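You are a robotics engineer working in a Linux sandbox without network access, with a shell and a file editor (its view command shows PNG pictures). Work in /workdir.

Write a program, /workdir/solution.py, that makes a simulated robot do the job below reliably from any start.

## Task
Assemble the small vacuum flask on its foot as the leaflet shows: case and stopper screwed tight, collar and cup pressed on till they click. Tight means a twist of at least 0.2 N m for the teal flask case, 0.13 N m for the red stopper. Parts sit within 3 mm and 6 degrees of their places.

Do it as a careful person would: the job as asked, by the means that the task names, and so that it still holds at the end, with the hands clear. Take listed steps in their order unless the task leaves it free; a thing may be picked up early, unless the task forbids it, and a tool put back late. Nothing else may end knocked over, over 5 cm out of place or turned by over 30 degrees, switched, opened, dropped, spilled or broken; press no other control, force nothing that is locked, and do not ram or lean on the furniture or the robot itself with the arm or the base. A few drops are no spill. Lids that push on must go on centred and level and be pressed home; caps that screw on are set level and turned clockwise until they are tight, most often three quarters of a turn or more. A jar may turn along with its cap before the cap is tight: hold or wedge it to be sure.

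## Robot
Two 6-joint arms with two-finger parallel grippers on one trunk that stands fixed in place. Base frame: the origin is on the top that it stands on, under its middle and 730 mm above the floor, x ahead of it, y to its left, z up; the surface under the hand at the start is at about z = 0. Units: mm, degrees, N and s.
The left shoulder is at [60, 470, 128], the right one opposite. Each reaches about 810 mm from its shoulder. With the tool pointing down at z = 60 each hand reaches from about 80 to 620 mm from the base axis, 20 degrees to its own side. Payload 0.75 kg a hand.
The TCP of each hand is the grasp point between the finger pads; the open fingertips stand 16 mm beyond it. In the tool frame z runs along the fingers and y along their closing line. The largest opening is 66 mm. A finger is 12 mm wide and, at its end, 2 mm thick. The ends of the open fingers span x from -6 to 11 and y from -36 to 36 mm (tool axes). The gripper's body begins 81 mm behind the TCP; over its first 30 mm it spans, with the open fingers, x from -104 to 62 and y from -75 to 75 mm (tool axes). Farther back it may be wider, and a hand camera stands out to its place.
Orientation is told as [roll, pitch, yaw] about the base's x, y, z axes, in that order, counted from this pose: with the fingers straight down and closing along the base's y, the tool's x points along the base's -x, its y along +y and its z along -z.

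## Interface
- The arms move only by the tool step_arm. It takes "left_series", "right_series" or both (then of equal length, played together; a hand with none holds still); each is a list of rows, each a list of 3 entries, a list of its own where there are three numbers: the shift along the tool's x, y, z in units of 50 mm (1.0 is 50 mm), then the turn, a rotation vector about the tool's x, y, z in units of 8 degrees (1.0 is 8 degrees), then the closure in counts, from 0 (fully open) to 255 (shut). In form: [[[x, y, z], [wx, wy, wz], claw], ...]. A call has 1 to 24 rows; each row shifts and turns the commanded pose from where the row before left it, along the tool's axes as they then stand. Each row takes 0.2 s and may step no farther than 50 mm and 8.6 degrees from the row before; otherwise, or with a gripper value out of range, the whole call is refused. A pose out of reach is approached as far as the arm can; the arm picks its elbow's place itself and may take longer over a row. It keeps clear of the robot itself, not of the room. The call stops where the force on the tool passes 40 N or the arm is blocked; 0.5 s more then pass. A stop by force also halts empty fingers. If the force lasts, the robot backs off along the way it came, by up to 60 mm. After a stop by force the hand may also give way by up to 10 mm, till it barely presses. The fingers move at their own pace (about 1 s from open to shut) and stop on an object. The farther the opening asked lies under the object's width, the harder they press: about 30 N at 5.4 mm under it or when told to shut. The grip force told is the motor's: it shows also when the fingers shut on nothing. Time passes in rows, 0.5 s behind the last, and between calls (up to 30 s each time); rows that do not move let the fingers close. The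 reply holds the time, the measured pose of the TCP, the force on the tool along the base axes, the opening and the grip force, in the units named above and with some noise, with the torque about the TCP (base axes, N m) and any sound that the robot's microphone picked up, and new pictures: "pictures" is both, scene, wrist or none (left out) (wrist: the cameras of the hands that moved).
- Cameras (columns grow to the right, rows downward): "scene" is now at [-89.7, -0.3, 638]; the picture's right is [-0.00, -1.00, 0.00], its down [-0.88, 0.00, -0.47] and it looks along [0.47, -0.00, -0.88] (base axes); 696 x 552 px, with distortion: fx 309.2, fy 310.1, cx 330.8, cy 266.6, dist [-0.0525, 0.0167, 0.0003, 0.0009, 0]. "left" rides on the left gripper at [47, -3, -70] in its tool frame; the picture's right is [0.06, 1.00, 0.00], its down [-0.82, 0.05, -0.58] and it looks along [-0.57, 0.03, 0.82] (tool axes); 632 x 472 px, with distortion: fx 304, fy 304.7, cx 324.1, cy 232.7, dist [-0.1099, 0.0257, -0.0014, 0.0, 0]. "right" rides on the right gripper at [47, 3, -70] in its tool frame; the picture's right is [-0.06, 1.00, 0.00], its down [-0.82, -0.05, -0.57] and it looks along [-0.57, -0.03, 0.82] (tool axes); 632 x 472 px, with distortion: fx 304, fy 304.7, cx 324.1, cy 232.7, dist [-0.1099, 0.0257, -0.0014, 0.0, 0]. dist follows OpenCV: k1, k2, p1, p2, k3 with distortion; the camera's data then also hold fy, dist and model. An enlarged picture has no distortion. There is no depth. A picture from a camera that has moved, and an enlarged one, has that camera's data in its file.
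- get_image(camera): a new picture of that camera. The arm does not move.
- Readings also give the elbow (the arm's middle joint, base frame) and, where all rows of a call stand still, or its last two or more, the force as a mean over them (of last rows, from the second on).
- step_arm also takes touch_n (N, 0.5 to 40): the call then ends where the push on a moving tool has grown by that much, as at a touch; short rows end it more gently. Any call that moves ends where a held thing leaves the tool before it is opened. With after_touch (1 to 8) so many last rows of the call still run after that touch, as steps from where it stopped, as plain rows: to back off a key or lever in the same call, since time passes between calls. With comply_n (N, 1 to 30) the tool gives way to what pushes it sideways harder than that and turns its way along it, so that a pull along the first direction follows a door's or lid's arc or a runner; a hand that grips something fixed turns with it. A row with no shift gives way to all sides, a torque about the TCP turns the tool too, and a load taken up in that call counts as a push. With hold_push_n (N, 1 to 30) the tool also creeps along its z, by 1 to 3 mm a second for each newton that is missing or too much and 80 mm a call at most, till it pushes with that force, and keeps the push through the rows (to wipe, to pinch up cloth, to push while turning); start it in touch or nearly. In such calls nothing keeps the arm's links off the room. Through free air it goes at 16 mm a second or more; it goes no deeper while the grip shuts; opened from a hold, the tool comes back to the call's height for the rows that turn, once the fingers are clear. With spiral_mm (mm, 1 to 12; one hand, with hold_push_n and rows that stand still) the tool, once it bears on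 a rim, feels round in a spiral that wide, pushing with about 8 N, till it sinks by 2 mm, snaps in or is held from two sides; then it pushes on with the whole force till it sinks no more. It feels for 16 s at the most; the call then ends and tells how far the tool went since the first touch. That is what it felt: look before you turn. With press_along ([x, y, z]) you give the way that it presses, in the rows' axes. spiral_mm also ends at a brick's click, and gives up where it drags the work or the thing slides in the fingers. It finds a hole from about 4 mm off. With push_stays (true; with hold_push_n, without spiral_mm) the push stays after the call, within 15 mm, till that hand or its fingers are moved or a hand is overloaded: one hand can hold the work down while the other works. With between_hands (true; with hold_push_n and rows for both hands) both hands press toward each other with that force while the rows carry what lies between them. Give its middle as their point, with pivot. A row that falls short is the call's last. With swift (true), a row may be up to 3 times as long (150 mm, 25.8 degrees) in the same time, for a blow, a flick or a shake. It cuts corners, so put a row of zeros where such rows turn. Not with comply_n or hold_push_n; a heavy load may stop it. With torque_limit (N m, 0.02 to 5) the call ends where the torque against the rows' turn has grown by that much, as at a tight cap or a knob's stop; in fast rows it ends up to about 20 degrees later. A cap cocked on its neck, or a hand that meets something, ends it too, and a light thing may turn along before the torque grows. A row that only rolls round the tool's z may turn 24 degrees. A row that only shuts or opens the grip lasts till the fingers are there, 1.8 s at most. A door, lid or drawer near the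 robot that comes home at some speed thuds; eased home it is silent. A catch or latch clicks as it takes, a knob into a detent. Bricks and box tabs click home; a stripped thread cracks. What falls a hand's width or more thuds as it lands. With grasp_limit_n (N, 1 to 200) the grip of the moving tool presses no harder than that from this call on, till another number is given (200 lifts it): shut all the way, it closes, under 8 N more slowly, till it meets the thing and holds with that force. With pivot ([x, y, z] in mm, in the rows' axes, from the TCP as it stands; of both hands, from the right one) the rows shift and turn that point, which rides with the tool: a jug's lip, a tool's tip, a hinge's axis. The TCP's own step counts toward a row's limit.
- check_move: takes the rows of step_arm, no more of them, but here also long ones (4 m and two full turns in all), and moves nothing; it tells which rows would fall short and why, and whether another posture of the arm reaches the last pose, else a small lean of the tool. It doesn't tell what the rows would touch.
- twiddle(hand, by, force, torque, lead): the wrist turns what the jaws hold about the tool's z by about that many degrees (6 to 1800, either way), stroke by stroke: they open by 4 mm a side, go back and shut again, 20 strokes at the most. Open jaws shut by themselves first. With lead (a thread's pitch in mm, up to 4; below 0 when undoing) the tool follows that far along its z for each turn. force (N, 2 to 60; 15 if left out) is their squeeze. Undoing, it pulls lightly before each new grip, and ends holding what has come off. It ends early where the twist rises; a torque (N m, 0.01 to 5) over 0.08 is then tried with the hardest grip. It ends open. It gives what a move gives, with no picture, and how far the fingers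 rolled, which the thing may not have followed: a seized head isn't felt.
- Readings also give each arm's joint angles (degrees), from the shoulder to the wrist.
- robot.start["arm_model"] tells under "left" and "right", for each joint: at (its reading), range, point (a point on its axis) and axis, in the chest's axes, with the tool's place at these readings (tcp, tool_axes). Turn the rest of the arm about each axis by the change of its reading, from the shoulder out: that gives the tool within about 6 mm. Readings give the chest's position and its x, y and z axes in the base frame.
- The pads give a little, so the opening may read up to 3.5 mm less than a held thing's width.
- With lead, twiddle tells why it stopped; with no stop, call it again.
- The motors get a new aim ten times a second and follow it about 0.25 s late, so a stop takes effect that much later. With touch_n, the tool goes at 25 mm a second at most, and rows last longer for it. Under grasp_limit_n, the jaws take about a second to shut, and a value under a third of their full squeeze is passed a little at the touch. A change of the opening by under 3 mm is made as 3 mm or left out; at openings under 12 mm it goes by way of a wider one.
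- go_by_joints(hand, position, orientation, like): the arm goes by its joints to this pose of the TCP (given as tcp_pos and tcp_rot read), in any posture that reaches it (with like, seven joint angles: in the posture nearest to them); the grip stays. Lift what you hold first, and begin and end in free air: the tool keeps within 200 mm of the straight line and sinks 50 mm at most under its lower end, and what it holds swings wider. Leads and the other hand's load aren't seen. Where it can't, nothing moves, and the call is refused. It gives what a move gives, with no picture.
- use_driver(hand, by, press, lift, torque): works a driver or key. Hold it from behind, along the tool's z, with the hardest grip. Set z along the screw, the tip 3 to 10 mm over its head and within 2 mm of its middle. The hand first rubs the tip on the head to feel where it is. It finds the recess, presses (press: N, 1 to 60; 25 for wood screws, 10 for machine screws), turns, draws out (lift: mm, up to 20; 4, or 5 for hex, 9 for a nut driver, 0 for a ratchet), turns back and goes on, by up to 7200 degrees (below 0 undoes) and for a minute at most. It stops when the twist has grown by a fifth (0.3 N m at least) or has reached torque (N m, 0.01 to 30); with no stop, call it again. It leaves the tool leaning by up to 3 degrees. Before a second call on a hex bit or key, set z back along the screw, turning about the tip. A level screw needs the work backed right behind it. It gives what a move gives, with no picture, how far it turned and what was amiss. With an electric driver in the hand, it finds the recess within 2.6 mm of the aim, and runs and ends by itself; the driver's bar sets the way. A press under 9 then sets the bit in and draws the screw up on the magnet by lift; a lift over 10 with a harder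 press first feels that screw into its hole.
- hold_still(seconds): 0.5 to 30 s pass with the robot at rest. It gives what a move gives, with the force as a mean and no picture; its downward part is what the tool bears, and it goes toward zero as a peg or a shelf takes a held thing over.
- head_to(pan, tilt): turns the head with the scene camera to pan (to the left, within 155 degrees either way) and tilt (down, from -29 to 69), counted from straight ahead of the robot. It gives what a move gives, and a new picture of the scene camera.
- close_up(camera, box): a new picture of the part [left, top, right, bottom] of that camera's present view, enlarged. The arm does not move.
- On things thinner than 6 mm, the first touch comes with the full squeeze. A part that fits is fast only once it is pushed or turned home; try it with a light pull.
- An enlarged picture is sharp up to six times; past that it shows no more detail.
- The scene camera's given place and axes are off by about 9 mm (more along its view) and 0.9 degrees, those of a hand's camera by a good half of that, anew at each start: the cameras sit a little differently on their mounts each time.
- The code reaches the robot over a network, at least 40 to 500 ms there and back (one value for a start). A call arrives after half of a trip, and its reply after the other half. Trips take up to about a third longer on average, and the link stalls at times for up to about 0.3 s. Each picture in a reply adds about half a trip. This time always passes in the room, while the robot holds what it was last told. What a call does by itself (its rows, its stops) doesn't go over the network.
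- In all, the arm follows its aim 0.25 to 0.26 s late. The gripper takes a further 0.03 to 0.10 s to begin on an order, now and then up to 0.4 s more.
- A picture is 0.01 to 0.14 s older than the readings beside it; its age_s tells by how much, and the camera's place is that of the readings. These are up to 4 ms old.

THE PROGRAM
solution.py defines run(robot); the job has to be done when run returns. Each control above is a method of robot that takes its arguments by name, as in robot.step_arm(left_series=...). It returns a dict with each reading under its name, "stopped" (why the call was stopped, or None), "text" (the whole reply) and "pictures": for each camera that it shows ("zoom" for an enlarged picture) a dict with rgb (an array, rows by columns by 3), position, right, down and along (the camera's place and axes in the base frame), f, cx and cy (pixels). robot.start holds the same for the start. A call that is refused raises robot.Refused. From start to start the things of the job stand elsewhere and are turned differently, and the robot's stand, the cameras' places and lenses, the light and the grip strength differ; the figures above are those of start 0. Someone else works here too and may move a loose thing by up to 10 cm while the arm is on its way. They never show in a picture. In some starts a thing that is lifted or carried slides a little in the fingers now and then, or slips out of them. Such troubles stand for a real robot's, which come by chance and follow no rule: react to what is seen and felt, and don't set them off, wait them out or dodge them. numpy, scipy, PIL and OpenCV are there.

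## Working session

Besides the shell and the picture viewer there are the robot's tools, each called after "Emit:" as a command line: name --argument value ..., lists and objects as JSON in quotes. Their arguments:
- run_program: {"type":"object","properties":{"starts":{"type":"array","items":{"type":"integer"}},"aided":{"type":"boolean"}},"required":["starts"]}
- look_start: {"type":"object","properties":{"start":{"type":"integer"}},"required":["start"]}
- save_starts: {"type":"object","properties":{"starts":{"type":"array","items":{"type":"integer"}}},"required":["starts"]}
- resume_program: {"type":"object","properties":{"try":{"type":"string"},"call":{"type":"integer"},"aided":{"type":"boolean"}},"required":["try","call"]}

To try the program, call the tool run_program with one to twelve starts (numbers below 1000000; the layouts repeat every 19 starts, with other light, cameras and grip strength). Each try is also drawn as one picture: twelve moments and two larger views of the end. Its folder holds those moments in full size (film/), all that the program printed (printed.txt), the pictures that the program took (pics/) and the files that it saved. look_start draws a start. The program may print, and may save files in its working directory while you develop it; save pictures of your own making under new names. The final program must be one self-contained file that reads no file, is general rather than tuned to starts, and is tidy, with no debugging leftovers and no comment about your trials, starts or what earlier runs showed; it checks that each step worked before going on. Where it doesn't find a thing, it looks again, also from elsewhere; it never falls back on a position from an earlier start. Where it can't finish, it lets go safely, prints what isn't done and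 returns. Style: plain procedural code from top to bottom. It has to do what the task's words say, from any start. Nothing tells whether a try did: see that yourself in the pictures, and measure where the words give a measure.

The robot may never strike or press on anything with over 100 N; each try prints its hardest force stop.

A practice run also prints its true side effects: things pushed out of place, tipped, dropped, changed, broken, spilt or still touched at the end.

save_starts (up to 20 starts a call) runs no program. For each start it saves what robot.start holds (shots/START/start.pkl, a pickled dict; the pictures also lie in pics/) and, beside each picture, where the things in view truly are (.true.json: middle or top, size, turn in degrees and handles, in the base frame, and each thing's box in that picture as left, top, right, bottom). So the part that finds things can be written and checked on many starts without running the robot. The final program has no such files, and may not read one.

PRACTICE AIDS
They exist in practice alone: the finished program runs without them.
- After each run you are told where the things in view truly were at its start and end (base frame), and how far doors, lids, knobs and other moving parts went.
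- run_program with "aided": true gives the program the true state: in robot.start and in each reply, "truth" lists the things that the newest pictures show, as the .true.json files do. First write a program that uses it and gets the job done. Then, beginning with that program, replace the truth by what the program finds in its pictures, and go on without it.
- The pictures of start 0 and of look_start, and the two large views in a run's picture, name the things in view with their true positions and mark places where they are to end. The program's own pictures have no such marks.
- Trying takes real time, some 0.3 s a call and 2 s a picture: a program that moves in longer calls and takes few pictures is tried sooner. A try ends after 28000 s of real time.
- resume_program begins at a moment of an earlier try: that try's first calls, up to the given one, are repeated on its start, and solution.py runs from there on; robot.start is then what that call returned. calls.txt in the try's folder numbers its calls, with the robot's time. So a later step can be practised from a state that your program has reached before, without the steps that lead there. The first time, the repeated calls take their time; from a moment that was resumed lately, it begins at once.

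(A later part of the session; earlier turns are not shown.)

```bash
cd /workdir && cat src/70_look.py src/50_motion.py
```

```text
# ---------------------------------------------------------------- looking

def aim_head(job):
    """Turn the scene camera to the table, and divide its view of the work area in four."""
    picture = act(job, "head_to", pan=0, tilt=63)["pictures"]["scene"]
    put(job, "scene camera", None, camera_pose(picture), [7, 7, 10, 1, 1, 1])
    job.lens["scene"] = picture
    pixels = project(picture, apply(inv(camera_pose(picture)), table_grid(40)))
    pixels = np.clip(pixels, 0, np.array(picture["rgb"].shape[1::-1]) - 1)
    low, size = pixels.min(0), np.ptp(pixels, axis=0)
    job.tiles = [np.r_[low + size * corner, low + size * np.add(corner, 0.52)]
                 for corner in product((0, 0.48), repeat=2)]


def overview(job, focus=750):
    """One sharp picture of the work area, put together from enlarged parts."""
    tiles = [enlarged(job, "scene", box) for box in job.tiles]
    spans = [(np.array([(0, 0), tile["rgb"].shape[1::-1]]) - [tile["cx"], tile["cy"]]) / tile["f"]
             for tile in tiles]
    low, high = np.min(spans, (0, 1)) * focus, np.max(spans, (0, 1)) * focus
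    width, height = (high - low).astype(int)
    rgb = np.zeros((height, width, 3), np.uint8)
    for tile in tiles:
        k = focus / tile["f"]
        shift = np.array([(k, 0, -low[0] - k * tile["cx"]), (0, k, -low[1] - k * tile["cy"])])
        cv2.warpAffine(tile["rgb"], shift, (width, height), rgb, borderMode=cv2.BORDER_TRANSPARENT)
    return prepared(dict(rgb=rgb, f=focus, cx=-low[0], cy=-low[1]), "scene camera")


def look_closer(job, part):
    """A much enlarged picture of a part, from the head."""
    lens = job.lens["scene"]
    centre = project(lens, apply(inv(where(job, "scene camera")), middle(part, where(job, part))))
    centre = np.clip(centre, 80, np.array(lens["rgb"].shape[1::-1]) - 81)
    return prepared(enlarged(job, "scene", np.r_[centre - 80, centre + 80]), "scene camera")


def locate(job, picture):
    """Find the things whose place is not known or has changed."""
    wanted = [name for name in COLOUR if name not in job.pose]
    for part in PARTS:
        if part in job.pose and job.parent[part] is None:
            loosen(job, part, [2, 2, 0, 0, 0, 2])
            if not measure(job, picture, part):
                wanted.append(part)
    if wanted:
        find_leaflet(job, picture)
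        search(job, picture, wanted)
    for part in wanted:
        if part in job.upset and part in job.pose:
            search(job, look_closer(job, part), [part])


def suppose_seated(job, picture, part):
    """Take a lost part to have dropped into its seat if its colour shows there."""
    inside = apply(lifted(seat_of(job, part), SEAT[part][2]), solid_points(part))
    if sample(job, picture, of_colour(tints(job, picture), part), inside).mean() > 0.5:
        put_in_seat(job, part, SEAT[part][2])


def survey(job):
    """See from the head where the loose things are, and whether the stack still stands."""
    picture = overview(job)
    locate(job, picture)
    for part in PARTS[len(job.done):][:1]:
        if part in job.upset and part not in job.pose:
            suppose_seated(job, picture, part)
    stack = stacked(job)
    for part in stack:
        fast = part in job.done and "case" in job.done
        if fast or track(job, picture, part, [2, 2, 2, 2, 2, 0]) or seen_closely(job, part):
            break
        print(f"The {part} has left its place.")
        lose(job, part)
    if stacked(job) != stack:
        locate(job, picture)


def observe(job, hand, names):
    """Take a picture with a hand's camera and measure these things. Gives those it showed."""
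    picture = photograph(job, hand)
    seen = []
    for name in names:
        if name == "foot":
            found = measure(job, picture, name)
        elif job.parent[name] == hand:
            slides = likely_slides(job, picture, name)
            found = track(job, picture, name, [1.5, 1, 1.5, 3, 3, 3], slides)
        elif job.parent[name] is None:
            found = track(job, picture, name, [3, 3, 0.5, 1, 1, 2])
            if found and name == "case":
                find_handle(job, picture)
        else:
            found = track(job, picture, name, [0.7, 0.7, 0.5, 2, 2, 0])
        if found:
            seen.append(name)
    return seen


def viewing(point, tilt, heading, distance):
    """The pose of a tool whose camera sees the point between the fingers from this far."""
    back = frame((0.375 * distance - 47, 0, 70 - 0.927 * distance))
    return frame(point) @ leaning(tilt, heading) @ back


def views_of(job, hand, point, distance):
    """The poses from which a hand can view a point with room to spare, the easiest first."""
    room = surroundings(job, hand)
    tools = [viewing(point, tilt, heading, distance)
             for tilt in (20, -10, -35, -65) for heading in range(0, 360, 20)]
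    costs = np.array([awkwardness(job, hand, tool, room, 30) for tool in tools])
    return [tools[i] for i in costs.argsort() if costs[i] < np.inf]


def seen_closely(job, name):
    """Whether a hand's camera shows a thing where it is believed to be."""
    for hand in HANDS:
        for tool in views_of(job, hand, apply(where(job, name), (0, 0, HEIGHT[name])), 170)[:1]:
            travel(job, hand, tool)
            seen = observe(job, hand, [name])
            park(job, hand)
            if seen:
                return True
    return False


def hunt(job, name):
    """Search the table with the hands' cameras for a thing that the head does not see."""
    spots = list(product((400, 250, 80), (0, 200, -200, 400, -400)))
    if name in job.last:
        last = job.last[name][:2]
        spots = [last] + sorted(spots, key=lambda spot: norm(spot - last))
    for (x, y), far_side in product(spots, (False, True)):
        hand = HANDS[bool(y < 0) != far_side]
        for tool in views_of(job, hand, (x, y, 0), 380)[:1]:
            set_jaws(job, hand, 66)
            travel(job, hand, tool)
            search(job, photograph(job, hand), [name])
            park(job, hand)
        if name in job.pose:
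            return
    job.failed += [None] * 5
    raise RuntimeError(f"the {name} is nowhere to be seen")


def find_fingers(job, hand):
    """Learn how the camera sits on a hand from where it sees the open fingers."""
    viewer, best = hand + " camera", (0.6, None)
    picture = job.lens[hand] = photograph(job, hand)
    for shift in product((-5, 5), (-4, 4), (-8, 0, 8)):
        trial = imagined(job)
        put_camera(trial, hand, picture, shift)
        fit = match(trial, picture, hand)
        if fit.share > best[0]:
            loosen(trial, viewer, [30, 30, 30, 0, 0, 0])
            absorb(trial, fit)
            best = fit.share, trial
    require(best[1], f"the {hand} camera did not make out the fingers")
    vars(job).update(vars(best[1]))


def calibrate(job, hand):
    """Learn an arm's errors by viewing the plate from postures that differ much."""
    visited, seen = [], []

    def novelty(tool):
        joints = reading_for(job, hand, tool)
        return min([norm((joints - other) * [3, 3, 3, 1, 1, 0.5]) for other in visited], default=0)

    doubt_arm(job, hand)
    set_jaws(job, hand, 66)
    for nearest in (330, 200, 200, 200, 200, 200):
        for distance in range(nearest, 400, 40):
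            views = views_of(job, hand, middle("foot", where(job, "foot")), distance)
            if views:
                travel(job, hand, max(views, key=novelty))
                if not visited:
                    find_fingers(job, hand)
                seen += observe(job, hand, ["foot"])
                visited.append(job.joints[hand])
                break
    park(job, hand)
    require(len(seen) > 3, f"the {hand} camera did not make out the plate")
    job.calibrated.append(hand)


def showing(job, hand, tool, name):
    """How much of a thing's upper end the hand's camera would see from a pose of the tool."""
    viewer = hand + " camera"
    trial = copy(job)
    trial.joints = {**job.joints, hand: reading_for(job, hand, tool)}
    points, _ = visible_edges(trial, viewer, name)
    points = points[points[:, 2] > HEIGHT[name] - 25]
    pose = inv(where(trial, viewer)) @ where(trial, name)
    return in_picture(job.lens[hand], pose, points, 15).sum()


def peek(job, hand, tool, name):
    """Go to a pose near this one from which the camera sees a thing past the hand's load."""
    room = surroundings(job, hand)
    best = 0, None
    for shift in product(range(-90, 91, 30), range(-90, 91, 30), (15, 40, 70)):
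        view = frame(shift) @ tool
        worth = np.exp(-norm(shift) / 150)
        if worth * 250 > best[0] and awkwardness(job, hand, view, room, 8) < np.inf:
            worth *= showing(job, hand, view, name)
            if worth > best[0]:
                best = worth, view
    if best[1] is not None:
        travel(job, hand, best[1])


# ---------------------------------------------------------------- moving

def require(condition, trouble):
    """Break off the present attempt where something has not worked."""
    if not condition:
        raise RuntimeError(trouble)


def act(job, control, **arguments):
    """Call one of the robot's controls, take in its readings and see that nothing was lost."""
    reply = getattr(job.robot, control)(**arguments)
    take_readings(job, reply)
    heard = reply.get("heard") or ""
    job.clicks += heard.count("snap") - heard.count("pop")
    for hand in HANDS:
        part = load_of(job, hand)
        shut = job.opening[hand] < (job.held_width - 5 if job.held_width > 15 else 1)
        if part and (shut or "left the tool" in str(reply["stopped"])):
            lose(job, part)
            job.aim[hand] = None
            raise RuntimeError(f"the {part} slipped out of the fingers")
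    return reply


def photograph(job, hand):
    still = {hand + "_series": [[[0, 0, 0], [0, 0, 0], job.claw[hand]]]}
    reply = act(job, "step_arm", pictures="wrist", **still)
    return prepared(reply["pictures"][hand], hand + " camera")


def enlarged(job, camera, box):
    return job.robot.close_up(camera=camera, box=[int(edge) for edge in box])["pictures"]["zoom"]


def joint_lag(hand, joints):
    """How far the joints sag from their aim, and how far friction holds them to either side."""
    loads = joint_loads(hand, joints)
    return (loads * [0, 0.63, 0.35, 0.5, 0.5, 0],
            np.array([0.13, 0.05, 0.05, 0.2, 0.22, 0.22]) + abs(loads) * [0, 0.42, 0.33, 0, 0, 0])


def take_aim(job, hand):
    """Give the arm a known aim again, just where it stands; fold it if the elbow swung through."""
    joints = job.joints[hand] - joint_lag(hand, job.joints[hand])[0]
    if job.reply[hand + "_joint angles"][3] < angle(JOINT_STEP[2], (0, 0, 1)):
        joints[1:3] = -15, 100
    tool = link_poses(hand, joints)[6]
    with warnings.catch_warnings():
        warnings.simplefilter("ignore")
        turn = Rotation.from_matrix((tool @ inv(DOWN))[:3, :3]).as_euler("xyz", degrees=True)
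    with suppress(job.robot.Refused):
        act(job, "go_by_joints", hand=hand, position=tool[:3, 3].tolist(),
            orientation=turn.tolist(), like=np.insert(joints, 2, 0).tolist())
        job.aim[hand] = tool


def send_rows(job, hand, steps, **options):
    """Send shifts and turns of the aim."""
    for first in range(0, len(steps), 24):
        chunk = steps[first:first + 24]
        rows = [[(step[:3] / 50).tolist(), (step[3:] / 8).tolist(), job.claw[hand]]
                for step in chunk]
        reply = act(job, "step_arm", **{hand + "_series": rows}, **options)
        feeling = "hold_push_n" in options or "torque_limit" in options
        if reply["stopped"] or feeling:
            job.aim[hand] = None
        require(feeling or not reply["stopped"], f"the {hand} arm was stopped: {reply['stopped']}")
        if job.aim[hand] is not None:
            for step in chunk:
                job.aim[hand] = nudged(job.aim[hand], step)


def follow(job, hand, path):
    """Lead the joints through these readings, aiming off by their sag and friction."""
    joints = job.joints[hand]
    sag, friction = joint_lag(hand, joints)
    aim = job.aim[hand]
    if aim is None:
        aim = link_poses(hand, joints - sag)[6]
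    ahead = joints_for(hand, aim) - joints + sag
    pull = np.clip(ahead / friction, -1, 1)
    rest = ahead - pull * friction
    steps = []
    for target in path:
        pull = np.clip(pull + (target - joints) / 0.15, -1, 1)
        rest = rest * np.exp(-norm(target - joints) / 40)
        joints = target
        sag, friction = joint_lag(hand, joints)
        new_aim = link_poses(hand, joints - sag + pull * friction + rest)[6]
        whole = gap(aim, new_aim)
        count = int(max(norm(whole[:3]) / 40, norm(whole[3:]) / 8.3)) + 1
        between = [nudged(aim, whole * k / count) for k in range(count + 1)]
        steps += [gap(a, b) for a, b in zip(between, between[1:])]
        aim = new_aim
    send_rows(job, hand, steps)


def slide_to(job, hand, goal, pace=10):
    """Move the tool in a straight line, by so many mm a row."""
    start = where(job, hand)
    whole = gap(start, goal)
    count = int(max(norm(whole[:3]) / pace, norm(whole[3:]) / 6)) + 1
    follow(job, hand, [reading_for(job, hand, nudged(start, whole * (k + 1) / count))
                       for k in range(count)])


def settle(job, hand, goal, point=(0, 0, 0), within=1.5):
    """Bring the tool to a pose, till a point that rides with it is there, or till it bears."""
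    for _ in range(6):
        slide_to(job, hand, goal)
        miss = apply(goal, point) - apply(where(job, hand), point)
        if norm(miss) < within or miss[2] < 0 and push(job, hand) > 7:
            break


def centre(job, hand, point, target, within):
    """Bring a point of the tool over a target by the wrist alone, whose joints stick least."""
    for _ in range(12):
        joints, place = job.joints[hand], apply(where(job, hand), point)
        miss = (target - place)[:2]
        wrist = np.eye(6)[3:]
        slope = [apply(tool_at(job, hand, joints + turn), point) - place for turn in wrist]
        slope = np.array(slope)[:, :2]
        turns = slope @ np.linalg.solve(slope.T @ slope + np.eye(2), miss)
        if norm(turns @ slope) < 0.92 * within or bears(job, hand):
            break
        follow(job, hand, [joints + turns @ wrist])


def push(job, hand):
    """How hard the tool is pushed upward."""
    return job.reply[hand + "_ft_force"][2]


def bears(job, hand):
    """Whether the force on the tool is more than the joints' friction can feign."""
    return push(job, hand) > 9 or norm(job.reply[hand + "_ft_force"]) > 14


def sink(job, hand, depth):
    """Move straight down from where the tool is, so that no joint turns back."""
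    slide_to(job, hand, lifted(where(job, hand), -depth), 6)


def descend(job, hand, point, target, within, guided=-np.inf):
    """Lower a point of the tool onto a target, or till it bears.

    It is kept over the target down to the height from which something else guides it.
    """

    def height():
        return apply(where(job, hand), point)[2]

    stalls = 0
    for _ in range(30):
        if height() < target[2] + 0.7 or stalls == 2 or bears(job, hand):
            break
        if not stalls and height() > guided:
            centre(job, hand, point, target, within)
        before, left = height(), height() - target[2]
        sink(job, hand, np.clip(left / 4, np.clip(left, 1.5, 3), 12))
        stalls = stalls + 1 if before - height() < 1 and push(job, hand) > 2.5 else 0


def close_in(job, hand, tool):
    """Bring the open fingers exactly to a pose. The last way is downward, so no joint sticks."""
    target = apply(tool, PAD)
    for _ in range(3):
        settle(job, hand, lifted(tool, 4.5), PAD, 2.5)
        descend(job, hand, PAD, target, 1.2)
        centre(job, hand, PAD, target, 1)
        if apply(where(job, hand), PAD)[2] > target[2] - 3.5:
            break
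    if push(job, hand) > 5:
        # Fingertips that rest on something would not close freely.
        take_aim(job, hand)
        slide_to(job, hand, lifted(where(job, hand), 1.5))
        centre(job, hand, PAD, target, 1.5)


def joint_path(hand, start, goal, pace):
    """Evenly spaced joint readings from one posture to another."""
    tools = [link_poses(hand, joints)[6] for joints in np.linspace(start, goal, 7)]
    steps = [gap(a, b) for a, b in zip(tools, tools[1:])]
    count = int(6 * max(max(norm(s[:3]) / pace, norm(s[3:]) / 7.5) for s in steps)) + 1
    return list(np.linspace(start, goal, count + 1)[1:])


def set_jaws(job, hand, opening, **options):
    job.claw[hand] = int(np.clip(255 * (1 - opening / 66), 0, 255))
    send_rows(job, hand, [np.zeros(6)] * 2, **options)
```

```bash
cd /workdir && cat src/10_geometry.py src/20_estimate.py; cat devtools.py
```

```text
"""Assemble the small vacuum flask on its foot.

Everything is measured by matching the outlines of known shapes to the edges in the
pictures. One Kalman filter holds the poses of the parts, the places of the cameras and
the errors of both arms, so every picture also refines the calibration.

Units are mm and degrees. A pose is a 4 x 4 matrix in the base frame. A part's own frame
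has its origin in the middle of its lower end and z along its axis, as it sits in the flask.
"""
import warnings
from contextlib import suppress
from copy import copy, deepcopy
from functools import lru_cache
from itertools import chain, islice, product
from types import SimpleNamespace

import cv2
import numpy as np
from numpy.linalg import inv, norm
from scipy.optimize import minimize
from scipy.sparse.csgraph import dijkstra
from scipy.spatial.transform import Rotation

HANDS = ("left", "right")
PARTS = ("cushion", "liner", "ring", "seal", "case", "collar", "stopper", "cup")
SOFT = ("cushion", "seal")
FLAT = ("cushion", "ring", "seal")
LONG = ("liner", "case")

# Sections (radius, height) of the round things, counter-clockwise.
PROFILE = {
    "foot": [(0, 5), (33.5, 5), (33.5, 17.2), (24.95, 17.2), (24.95, 26.6), (21.85, 26.6),
             (20.6, 25.3), (20.6, 16.5), (0, 16.5)],
    "stand": [(0, 0), (31, 0), (31, 42), (24.5, 42), (24.5, 15), (0, 15)],
    "cushion": [(6.9, 0), (18.5, 0), (20, 1.5), (20, 18), (19, 19), (11, 19), (6.9, 15)],
    "liner": [(0, 0), (2.3, 0), (5, 6), (5.8, 13.5), (17, 13.5), (21.3, 16.5), (23.5, 22),
              (23.5, 117), (22, 120.3), (15.6, 128), (14.6, 130.5), (14.6, 151), (12, 151),
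              (12, 130), (0, 130)],
    "ring": [(21, 0), (25.5, 0), (25.5, 9), (23, 13), (15.55, 13), (15.55, 5.1)],
    "seal": [(15.7, 0), (19, 0), (19, 10), (18, 11), (11.5, 11), (11.5, 8.3), (15.7, 8.3)],
    "case": [(27, 0), (29.5, 0), (29.5, 147), (28.5, 148), (26, 148), (26, 157.2), (22.45, 161),
             (22.45, 176), (18.5, 176), (17, 174.6), (17, 157), (24, 146), (27, 144)],
    "collar": [(12.9, 0), (16.05, 0), (16.05, 11), (23, 11), (24.5, 21), (14.9, 21),
               (12.9, 19)],
    "stopper": [(0, 0), (12, 0), (12, 13), (18.5, 13), (18.5, 28), (17.5, 29), (0, 29)],
    "cup": [(27, 0), (29.5, 0), (29.5, 41.5), (24.4, 58), (0, 58), (0, 55), (22, 55), (27, 41)],
}
RADIUS = {name: max(r for r, z in section) for name, section in PROFILE.items()}
HEIGHT = {name: max(z for r, z in section) for name, section in PROFILE.items()}

# The middle line of the case's handle. It is set down pointing to the left, less the little
# that the three turns of the thread fall short. When the case lies, the handle props it.
HANDLE = np.array([(r * np.cos(np.radians(89)), r * np.sin(np.radians(89)), z) for r, z in
                   ((30, 52), (44, 52.5), (48.7, 60), (48.7, 121.5), (44, 129), (30, 129.6))])
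PROPPED = -150

# The tilts at which a thing can rest on the table; at the first it is laid out.
RESTS = {"foot": (0,), "stand": (0,), "cushion": (0, 180, 90), "liner": (90, 180),
         "ring": (0, 180, 90), "seal": (0, 180, 90), "case": (90, 0, 180),
         "collar": (0, 180, 57.7, 85), "stopper": (0, 180, 63.4, 90), "cup": (0, 180, 90, 105)}

# For each part: what it goes on, its height over the table when it is home, and how much
# higher it is when it rests there loosely and when the two first meet.
SEAT = {"cushion": ("foot", 17.3, 0, 9.3), "liner": ("cushion", 23, 0, 13.5),
        "ring": ("liner", 145.5, 0, 28.5), "seal": ("liner", 166.3, 0, 8),
        "case": ("foot", 18, 8, 160), "collar": ("case", 183, 1.3, 11),
        "stopper": ("collar", 189.5, 10, 14.5), "cup": ("collar", 166, 1.5, 53)}

# The plate under the foot and its four clamps, as (low corner, high corner).
PLATE = np.array([[(-50, -55, 0), (50, 55, 5)],
                  [(33.2, -12, 5), (44, 12, 14.2)], [(-44, -12, 5), (-33.2, 12, 14.2)],
                  [(-12, 33.2, 5), (12, 44, 14.2)], [(-12, -44, 5), (12, -33.2, 14.2)]])
# The next workplace on the table, which is not ours to touch, as boxes from the foot.
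NEXT_DOOR = np.array([[(-100, 570, 0), (220, 1000, 60)], [(220, 560, 0), (500, 1000, 270)]])


# ---------------------------------------------------------------- poses

def frame(place=(0, 0, 0), turn=(0, 0, 0)):
    """The pose with this position and rotation vector."""
    pose = np.eye(4)
    pose[:3, :3] = cv2.Rodrigues(np.radians(np.array(turn, float)))[0]
    pose[:3, 3] = place
    return pose


def nudged(pose, step):
    """The pose after a shift and a turn along its own axes."""
    return pose @ frame(step[:3], step[3:])


def gap(start, end):
    """The shift and turn, along the first pose's axes, that lead to the second."""
    step = inv(start) @ end
    return np.r_[step[:3, 3], Rotation.from_matrix(step[:3, :3]).as_rotvec(degrees=True)]


def apply(pose, points):
    return np.asarray(points, float) @ pose[:3, :3].T + pose[:3, 3]


def box_corners(box):
    return list(product(*box.T))


def lifted(pose, height):
    return frame((0, 0, height)) @ pose


def spun(pose, turn):
    return pose @ frame(turn=(0, 0, turn))


def angle(a, b):
    return np.degrees(np.arccos(np.clip(np.dot(a, b) / (norm(a) * norm(b)), -1, 1)))


def tilt_of(pose):
    return angle(pose[:3, 2], (0, 0, 1))


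# ---------------------------------------------------------------- the arms

SHOULDER = {"left": np.array([60.0, 470, 128]), "right": np.array([60.0, -470, 128])}
JOINT_SIGN = {"left": np.array([-1, 1, 1, -1, 1, -1]), "right": np.ones(6)}
JOINT_AXIS = np.eye(3)[[2, 1, 1, 0, 1, 0]]
JOINT_STEP = np.array([(0, 0, 0), (0, 0, 0), (59.55, 0, 300), (300, 0, 0), (0, 0, 0), (0, 0, 0)])
# The camera's post with its socket, and the arms' sockets, as (one end, other end, radius).
TRUNK = [((0, 0, 0), (0, 0, 10), 58), ((0, 0, 10), (0, 0, 55), 45),
         ((0, 0, 55), (-120, 0, 450), 24),
         ((60, 470, 0), (60, 470, 15), 115), ((60, -470, 0), (60, -470, 15), 115),
         ((60, 470, 15), (60, 470, 150), 75), ((60, -470, 15), (60, -470, 150), 75)]
REACH = 597
FLANGE = frame((199.8, 0, 0), (0, 90, 0))
DOWN = frame(turn=(0, 180, 0))

# A finger's cross-sections (z, least x, most x, thickness), and the gripper's body as boxes.
FINGER = np.array([(16.5, -1, 8.5, 2), (6, -5.5, 10.5, 8), (-12, -12, 13, 16), (-45, -20, 20, 26),
                   (-81, -25, 25, 32)])
PALM = np.array([[(-35, -75, -111), (35, 75, -81)], [(-104, -35, -140), (0, 35, -85)],
                 [(-40, -35, -200), (40, 35, -111)], [(35, -25, -105), (62, 25, -65)]])

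# Midway between the fingertips.
PAD = np.array([3.3, 0, 16])

# The joint ranges in use. They keep the elbows off the trunk and the room beside the table,
# and bent: an elbow that is stretched straight can swing through and jam at its stop.
JOINT_LOW = np.array([-40, -28, 27, -150, 12, -171])
JOINT_HIGH = np.array([75.5, 66, 170, 150, 122, 171])


def link_poses(hand, joints):
    """The poses of the six joints and of the tool."""
    pose, poses = frame(SHOULDER[hand]), []
    turns = JOINT_SIGN[hand] * joints - [0, 0, 90, 0, 0, 0]
    for step, axis, turn in zip(JOINT_STEP, JOINT_AXIS, turns):
        pose = pose @ frame(step, axis * turn)
        poses.append(pose)
    return poses + [pose @ FLANGE]


def joints_for(hand, tool):
    """The joint angles that put the tool there; the arm stretches toward what is too far."""
    wrist = tool[:3, 3] - FLANGE[0, 3] * tool[:3, 2] - SHOULDER[hand]
    upper, fore, far = norm(JOINT_STEP[2]), JOINT_STEP[3, 0], norm(wrist)
    at_shoulder, at_elbow = np.degrees(np.arccos(np.clip(
        [(upper ** 2 + far ** 2 - fore ** 2) / (2 * upper * far),
         (upper ** 2 + fore ** 2 - far ** 2) / (2 * upper * fore)], -1, 1)))
    crank = angle(JOINT_STEP[2], (0, 0, 1))
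    waist = np.degrees(np.arctan2(wrist[1], wrist[0]))
    shoulder = angle(wrist, (0, 0, 1)) - at_shoulder - crank
    elbow = 180 - at_elbow + crank
    forearm = frame(turn=(0, 0, waist)) @ frame(turn=(0, shoulder + elbow - 90, 0))
    rest = forearm[:3, :3].T @ tool[:3, :3] @ FLANGE[:3, :3].T
    roll, bend, spin = np.degrees([np.arctan2(rest[1, 0], -rest[2, 0]),
                                   np.arccos(np.clip(rest[0, 0], -1, 1)),
                                   np.arctan2(rest[0, 1], rest[0, 2])])
    return JOINT_SIGN[hand] * np.array([waist, shoulder, elbow, roll, bend, spin])


def backed(hand, tool, distance):
    """The tool drawn back along its fingers, leaning toward the shoulder if out of reach."""
    tool = tool @ frame((0, 0, -distance))
    for _ in range(12):
        shoulder = apply(inv(tool), SHOULDER[hand])
        if norm(shoulder + [0, 0, FLANGE[0, 3]]) < REACH:
            break
        tool = tool @ frame(turn=np.cross(shoulder, (0, 0, 1)) / norm(shoulder[:2]))
    return tool


def joint_loads(hand, joints):
    """The pull of gravity on each joint, in units of roughly the forearm's."""
    poses = link_poses(hand, joints)
    masses = ((2, 0.3, poses[2][:3, 3]), (3, 0.7, poses[3][:3, 3]),
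              (6, 0.5, apply(poses[6], (-20, 0, 0))))
    loads = np.zeros(6)
    for j in range(6):
        axis = poses[j][:3, :3] @ JOINT_AXIS[j] * JOINT_SIGN[hand][j]
        arm = sum(mass * (place - poses[j][:3, 3]) for link, mass, place in masses if link > j)
        loads[j] = (axis[1] * arm[0] - axis[0] * arm[1]) / 300
    return loads


def joint_errors(hand, joints, errors):
    """How far the true joint angles lie from those read: offsets, flex and a local rest."""
    return errors[:6] + errors[6:12] * joint_loads(hand, joints) + errors[12:]


def hand_boxes(opening):
    """The gripper as boxes in the tool frame: eight for the fingers, then its body."""
    fingers = []
    for (far, *_), (near, x0, x1, thick) in zip(FINGER, FINGER[1:]):
        fingers += [[(x0, opening / 2, near), (x1, opening / 2 + thick, far)],
                    [(x0, -opening / 2 - thick, near), (x1, -opening / 2, far)]]
    return np.r_[fingers, PALM]


def leaning(tilt, heading=0):
    """A tool pointing down, then tilted toward the heading; above 0 its camera goes under."""
    return frame(turn=(0, 0, heading)) @ frame(turn=(0, -tilt, 0)) @ DOWN


# ---------------------------------------------------------------- the estimate

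ARM_ERRORS = np.r_[np.zeros(6), 0, 0.45, -0.6, 2.5, 2, 0, np.zeros(6)]
ARM_DOUBT = np.r_[2, 2, 2, 4, 2, 2, 0, 0.3, 0.5, 1.2, 1, 0, 0.04, 0.04, 0.05, 0.12, 0.1, 0.1]


def new_job(robot):
    """All that is known: readings, poses with their parents, and their joint covariance."""
    job = SimpleNamespace(
        robot=robot, slot={}, pose={}, parent={}, tool={}, joints={}, opening={}, aim={},
        claw={hand: 0 for hand in HANDS}, errors={hand: ARM_ERRORS.copy() for hand in HANDS},
        lens={}, tiles=[], leaflet=None, calibrated=[], done=[], last={}, upset={}, failed=[],
        vacant=[], grasp=None, held_width=0, clicks=0)
    size = 0
    for name in HANDS + ("left camera", "right camera", "scene camera", *PROFILE):
        count = len(ARM_ERRORS) if name in HANDS else 6
        job.slot[name] = np.arange(size, size + count)
        size += count
    job.cover = np.zeros((size, size))
    take_readings(job, robot.start)
    for hand in HANDS:
        doubt_arm(job, hand)
        put_camera(job, hand, robot.start["pictures"][hand])
        job.aim[hand] = None
    return job


def doubt_arm(job, hand):
    """Take an arm's errors to be as uncertain as before any picture."""
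    job.cover[job.slot[hand]] = job.cover[:, job.slot[hand]] = 0
    job.cover[job.slot[hand], job.slot[hand]] = ARM_DOUBT ** 2


def imagined(job):
    """A copy of what is known, to try something out on."""
    return SimpleNamespace(**{key: value if key in ("robot", "reply", "lens") else deepcopy(value)
                              for key, value in vars(job).items()})


def camera_pose(picture):
    pose = frame(picture["position"])
    axes = np.column_stack([picture["right"], picture["down"], picture["along"]])
    pose[:3, :3] = Rotation.from_matrix(axes).as_matrix()
    return pose


def take_readings(job, reply):
    """Note where the arms are; their local errors are forgotten as far as they have moved."""
    for hand in HANDS:
        tool = frame(reply[hand + "_tcp_pos"])
        turn = Rotation.from_euler("xyz", reply[hand + "_tcp_rot"], degrees=True)
        tool[:3, :3] = turn.as_matrix() @ DOWN[:3, :3]
        joints = joints_for(hand, tool)
        keep = np.exp(-(norm(joints - job.joints.get(hand, joints)) / 50) ** 1.5)
        local = job.slot[hand][12:]
        job.errors[hand][12:] *= keep
        job.cover[local] *= keep
        job.cover[:, local] *= keep
        job.cover[local, local] += (1 - keep ** 2) * ARM_DOUBT[12:] ** 2
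        job.tool[hand], job.joints[hand] = tool, joints
        job.opening[hand] = reply[hand + "_opening"]
    job.reply = reply


def put(job, name, parent, pose, doubt):
    """Believe that a thing is at this pose on its parent, give or take the doubt."""
    job.pose[name], job.parent[name] = pose, parent
    job.cover[job.slot[name]] = job.cover[:, job.slot[name]] = 0
    loosen(job, name, doubt)


def put_camera(job, hand, picture, shift=(0, 0, 0)):
    """Believe that a hand's camera sits about where its newest picture says, or shifted so."""
    mount = frame(shift) @ inv(job.tool[hand]) @ camera_pose(picture)
    put(job, hand + " camera", hand, mount, [4.5, 4.5, 4.5, 0.6, 0.6, 0.6])


def spin(job, name, turn):
    """Believe that a thing is turned so much farther about its axis."""
    slot, back = job.slot[name], np.kron(np.eye(2), frame(turn=(0, 0, -turn))[:3, :3])
    job.pose[name] = spun(job.pose[name], turn)
    job.cover[slot] = back @ job.cover[slot]
    job.cover[:, slot] = job.cover[:, slot] @ back.T


def last_place(job, name):
    return middle(name, where(job, name)) if name in job.pose else job.last.get(name)


def forget(job, name):
    job.last[name] = last_place(job, name)
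    del job.pose[name], job.parent[name]


def lose(job, part):
    """Note that a part may now lie anywhere and any way up, and how its axis last stood."""
    job.upset[part] = where(job, part)[:3, 2]
    forget(job, part)
    if part in job.done:
        job.done.remove(part)


def load_of(job, hand):
    return next((part for part in PARTS if job.parent.get(part) == hand), None)


def loosen(job, name, doubt):
    """Allow for shifts and turns of this size.

    A part in a hand moves about the pads, a loose one about its middle along the table's
    axes, and anything else about its own origin.
    """
    pose = about = job.pose[name]
    if name in PROFILE and job.parent[name] in HANDS:
        about = frame(PAD / 2)
    elif name in PROFILE and job.parent[name] is None:
        about = frame(middle(name, pose))
    between = inv(pose) @ about
    turn, root = between[:3, :3], np.zeros((6, 6))
    root[:3, :3] = root[3:, 3:] = turn
    root[:3, 3:] = np.radians(np.cross(between[:3, 3], turn.T).T)
    job.cover[np.ix_(job.slot[name], job.slot[name])] += root * np.square(doubt) @ root.T


def middle(name, pose):
    return apply(pose, (0, 0, HEIGHT[name] / 2))


def upright(name, pose):
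    """The pose of a thing that stands straight, with its top in the same place."""
    return frame(apply(pose, (0, 0, HEIGHT[name])) - [0, 0, HEIGHT[name]])


def tool_at(job, hand, joints, change=0):
    """The true pose of the tool when the joints read so."""
    return link_poses(hand, joints + joint_errors(hand, joints, job.errors[hand] + change))[6]


def reading_for(job, hand, tool):
    """What the joints have to read for the tool to be truly there."""
    joints = joints_for(hand, tool)
    return joints - joint_errors(hand, joints, job.errors[hand])


def where(job, name, change=None):
    """A thing's pose in the base frame, optionally after a change of the estimate."""
    if name is None:
        return np.eye(4)
    own = np.zeros(len(job.slot[name])) if change is None else change[job.slot[name]]
    if name in HANDS:
        return tool_at(job, name, job.joints[name], own)
    return where(job, job.parent[name], change) @ nudged(job.pose[name], own)


def relation(job, viewer, name):
    """A thing's pose as seen from another, and how that depends on the estimate."""
    pose = inv(where(job, viewer)) @ where(job, name)
    slope = np.zeros((6, len(job.cover)))
    for link in (viewer, name):
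        while link is not None:
            for i in job.slot[link]:
                if job.cover[i, i] > 0:
                    change = np.zeros(len(job.cover))
                    change[i] = 0.01
                    moved = inv(where(job, viewer, change)) @ where(job, name, change)
                    slope[:, i] = gap(pose, moved) / 0.01
            link = job.parent.get(link)
    return pose, slope


def seat_of(job, part):
    """Where a part belongs: upright, and centred on what it goes on."""
    under, home, _, _ = SEAT[part]
    x, y, _ = apply(where(job, under), (0, 0, HEIGHT[under]))
    return frame((x, y, home))


def stacked(job):
    """The parts that are on the stack, whether made fast or not, from the top down."""
    return [part for part in PARTS[::-1] if job.parent.get(part) in ("foot", *PARTS)]


def put_in_seat(job, part, height):
    under = SEAT[part][0]
    pose = inv(where(job, under)) @ lifted(seat_of(job, part), height)
    put(job, part, under, pose, [0.7, 0.7, 1, 1, 1, 0.1])


def absorb(job, fit):
    """Correct the whole estimate by what the match of one outline has shown."""
    before = fit.slope @ job.cover @ fit.slope.T + fit.shape_doubt
    after = inv(inv(before) + fit.weight)
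    gain = job.cover @ fit.slope.T @ inv(before)
    change = gain @ after @ fit.pull
    job.cover -= gain @ (before - after) @ gain.T
    job.cover = (job.cover + job.cover.T) / 2
    for hand in HANDS:
        job.errors[hand] += change[job.slot[hand]]
    for name in job.pose:
        job.pose[name] = nudged(job.pose[name], change[job.slot[name]])



# ======== development only
import pickle,time as _time
np.set_printoptions(precision=2,suppress=True,linewidth=200)
TRUE={'cushion':'black liner cushion','liner':'silvered glass liner','ring':'orange shoulder ring','seal':'white mouth seal','case':'teal flask case','collar':'cream pouring collar','stopper':'red stopper','cup':'cream cup','foot':'flask foot'}
def say(*a):
    with open('dev.txt','a') as f: print(*a,file=f)
def truth_of(reply,name):
    t=reply.get('truth') or []
    if isinstance(t,dict): t=t.get('things',t)
    for x in t:
        if x['name']==TRUE.get(name,name): return x
def overlay(job,picture,name,fit,tag):
    im=cv2.resize(picture['rgb'],None,fx=2,fy=2,interpolation=cv2.INTER_CUBIC)
    poses={o:where(job,o) for o in (*HANDS,*job.pose)}
    for pose,col in((poses[name],(255,0,255)),(fit.pose,(0,255,0))):
        poses[name]=pose;P,T=visible_edges(job,picture['viewer'],name,poses)
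        for u in project(picture,apply(inv(poses[picture['viewer']])@pose,P)):
            if abs(u).max()<5000: cv2.circle(im,(int(round(u[0]*2+.5)),int(round(u[1]*2+.5))),1,col,-1)
    if not picture['viewer'].startswith('scene'): im=np.ascontiguousarray(im[::-1,::-1])
    cv2.putText(im,tag,(10,30),0,.9,(255,255,0),2);return im
def state_of(job):
    d={k:v for k,v in vars(job).items() if k not in('robot','reply')}
    d['lens']={h:{k:v for k,v in p.items() if k not in('rgb','smooth','ridges')} for h,p in d.get('lens',{}).items()};return d
_measure=measure;_match=match;LOUD=[0];COUNT=[0];CALLS=[0]
def match(job,picture,name):
    fit=_match(job,picture,name)
    if not LOUD[0] or picture['viewer'].startswith('scene') and picture['f']==750: return fit
    COUNT[0]+=1
    tag=f"{COUNT[0]:03d}@{CALLS[0]} {picture['viewer'][:5]} {name} share {fit.share:.2f} n {fit.count} surprise {fit.surprise:.1f}"
    t=truth_of(job.reply,name);tr=''
    if t and name in HEIGHT: tr=f"est-true {middle(name,fit.pose)-t['centre']} tilt {angle(fit.pose[:3,2],(0,0,1)):.1f}/{t['tilt']}"
    if fit.count==0: return fit
    say('   ',tag,'step',fit.step,'sd',np.sqrt((fit.slope@job.cover@fit.slope.T).diagonal()[:3]),tr)
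    if SAVE:
        cv2.imwrite(f'm{COUNT[0]:03d}_{name}.jpg',overlay(job,picture,name,fit,tag)[...,::-1],[cv2.IMWRITE_JPEG_QUALITY,80])
        pickle.dump((name,{k:v for k,v in picture.items() if k not in('smooth','ridges')},state_of(job),fit.pose,job.reply.get('truth')),open(f'm{COUNT[0]:03d}_{name}.pkl','wb'))
    return fit
SAVE=True
def measure(job,picture,name):
    LOUD[0]=1;r=_measure(job,picture,name);LOUD[0]=0;return r
def held_at(job,h):
    for n in PARTS:
        if job.parent.get(n)==h and 'foot' in job.pose and norm(where(job,n)[:2,3]-where(job,'foot')[:2,3])<15 and SEAT[n][0] in job.pose:
            return f"seat+{(where(job,n)-seat_of(job,n))[:3,3].round(1)} {angle(where(job,n)[:3,2],(0,0,1)):.1f}deg"
    return where(job,h)[:3,3].round(1)
_act=act;_enl=enlarged
def enlarged(job,camera,box):
    CALLS[0]+=1;return _enl(job,camera,box)
def act(job,control,**k):
    try: r=_act(job,control,**k)
    except job.robot.Refused as e:
        say('REFUSED',control,e);raise
    except RuntimeError:
        CALLS[0]+=1;say('LOST',CALLS[0],job.reply['stopped'],job.reply.get('heard'),[(h,where(job,h)[:3,3].round(),job.opening[h]) for h in HANDS]);raise
    CALLS[0]+=1
    if 'pictures' not in k or r['stopped']:
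        h=k.get('hand') or ('left' if 'left_series' in k else 'right')
        opts={a:(len(b) if a.endswith('series') else b) for a,b in k.items() if a not in('position','orientation','like','hand')}
        extra=[l for l in r['text'].split('\n') if not l.startswith(('left_','right_','time_s','chest','head pan','left joints allow','right joints allow')) and l.strip()]
        say(f"  #{CALLS[0]} {r['time_s']:.1f}s {control} {h[0]} {opts} at {held_at(job,h)} F {r[h+'_ft_force']} open {r[h+'_opening']} grip {r[h+'_grip_force']}",r['stopped'] or '',' | '.join(extra)[:400])
    return r
def brief(r):
    if isinstance(r,SimpleNamespace): return ' '.join(f'{k}={v:.1f}' if isinstance(v,float) else f'{k}={v}' for k,v in vars(r).items() if k!='tool')
    if isinstance(r,tuple): return [brief(x) for x in r]
    if isinstance(r,np.ndarray) and r.shape==(4,4): return f'{r[:3,3].round()} axis {r[:3,2].round(2)}'
    return r
def _traced(name):
    f=globals()[name]
    def g(job,*a,**k):
        say(f'> {name}',*[x for x in a if isinstance(x,(str,int,float,list))]);t=_time.process_time()
        r=f(job,*a,**k)
        say(f'< {name}',brief(r),f'cpu {_time.process_time()-t:.1f}')
        if name in SNAP: pickle.dump(state_of(job),open(f'state{CALLS[0]:03d}.pkl','wb'))
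        return r
    globals()[name]=g
SNAP=('survey',)
for _n in('way_to_topple','survey','calibrate','drag','straighten','way_to_seat','way_to_table','from_above','from_beside','hold_collar','pick','screw','tighten','press_home','mount','lower','lay_out','insert','inspect','hunt','seen_closely'):
    if _n in globals(): _traced(_n)
def resumed(robot):
    import base64,zlib
    job=SimpleNamespace(**pickle.loads(zlib.decompress(base64.b64decode(STATE))),robot=robot,reply=robot.start);CALLS[0]=STATE_CALL;job.lens['scene']['rgb']=np.zeros((552,696,3),np.uint8)
    return job
def tr(job,hand,part):
    r=job.reply;t=[truth_of(r,n) for n in(part,'foot')]
    say('     j6',job.joints[hand][5].round(1),'tcp',where(job,hand)[:3,3].round(1),'tilt',angle(where(job,hand)[:3,2],(0,0,-1)).round(1),'F',r[hand+'_ft_force'],'T',r[hand+'_torque'],[(x['centre'],x['yaw'],x['tilt']) for x in t if x],r['stopped'] or '')

_print=print
def say(*a):
    with open('dev.txt','a') as f: _print(*a,file=f)
def print(*a):
    say('!!',*a);_print(f'#{CALLS[0]}',*a)
    import sys,traceback
    if sys.exc_info()[0] not in(None,RuntimeError): _print(traceback.format_exc()[-900:])
_is_seated=is_seated
def is_seated(job,part,height):
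    r=_is_seated(job,part,height);t=truth_of(job.reply,part)
    if on_stack(job,part,where(job,part)): say('SEATED',part,height,r,(where(job,part)-seat_of(job,part))[:3,3].round(1),round(angle(where(job,part)[:3,2],(0,0,1)),1),t and (t['centre'],t['tilt']))
    return r
_turn_down=turn_down
def turn_down(job,hand,rows,pace,torque):
    r=_turn_down(job,hand,rows,pace,torque)
    t={n:truth_of(job.reply,n) for n in('stopper','collar','case','foot')}
    say('   TURN',r,'j6',job.joints[hand][5].round(1),'T',job.reply[hand+'_torque'],'helper',job.reply[other_hand(hand)+'_ft_force'],where(job,other_hand(hand))[2,3].round(1),[(n,x['centre'][2],x['yaw']) for n,x in t.items() if x])
    return r
_spin=spin
def spin(job,name,turn):
    _spin(job,name,turn);x=where(job,name)[:3,:3]@HANDLE[2]*[1,1,0] if tilt_of(where(job,name))<20 else [0,0]
    say('   SPIN',turn,'handle heading',np.degrees(np.arctan2(x[1],x[0])).round(1))
_close_in=close_in
def close_in(job,hand,tool):
    c=CALLS[0];_close_in(job,hand,tool)
    say('   CLOSE',job.grasp.part,hand,(apply(where(job,hand),PAD)-apply(tool,PAD)).round(1),'calls',CALLS[0]-c)
```

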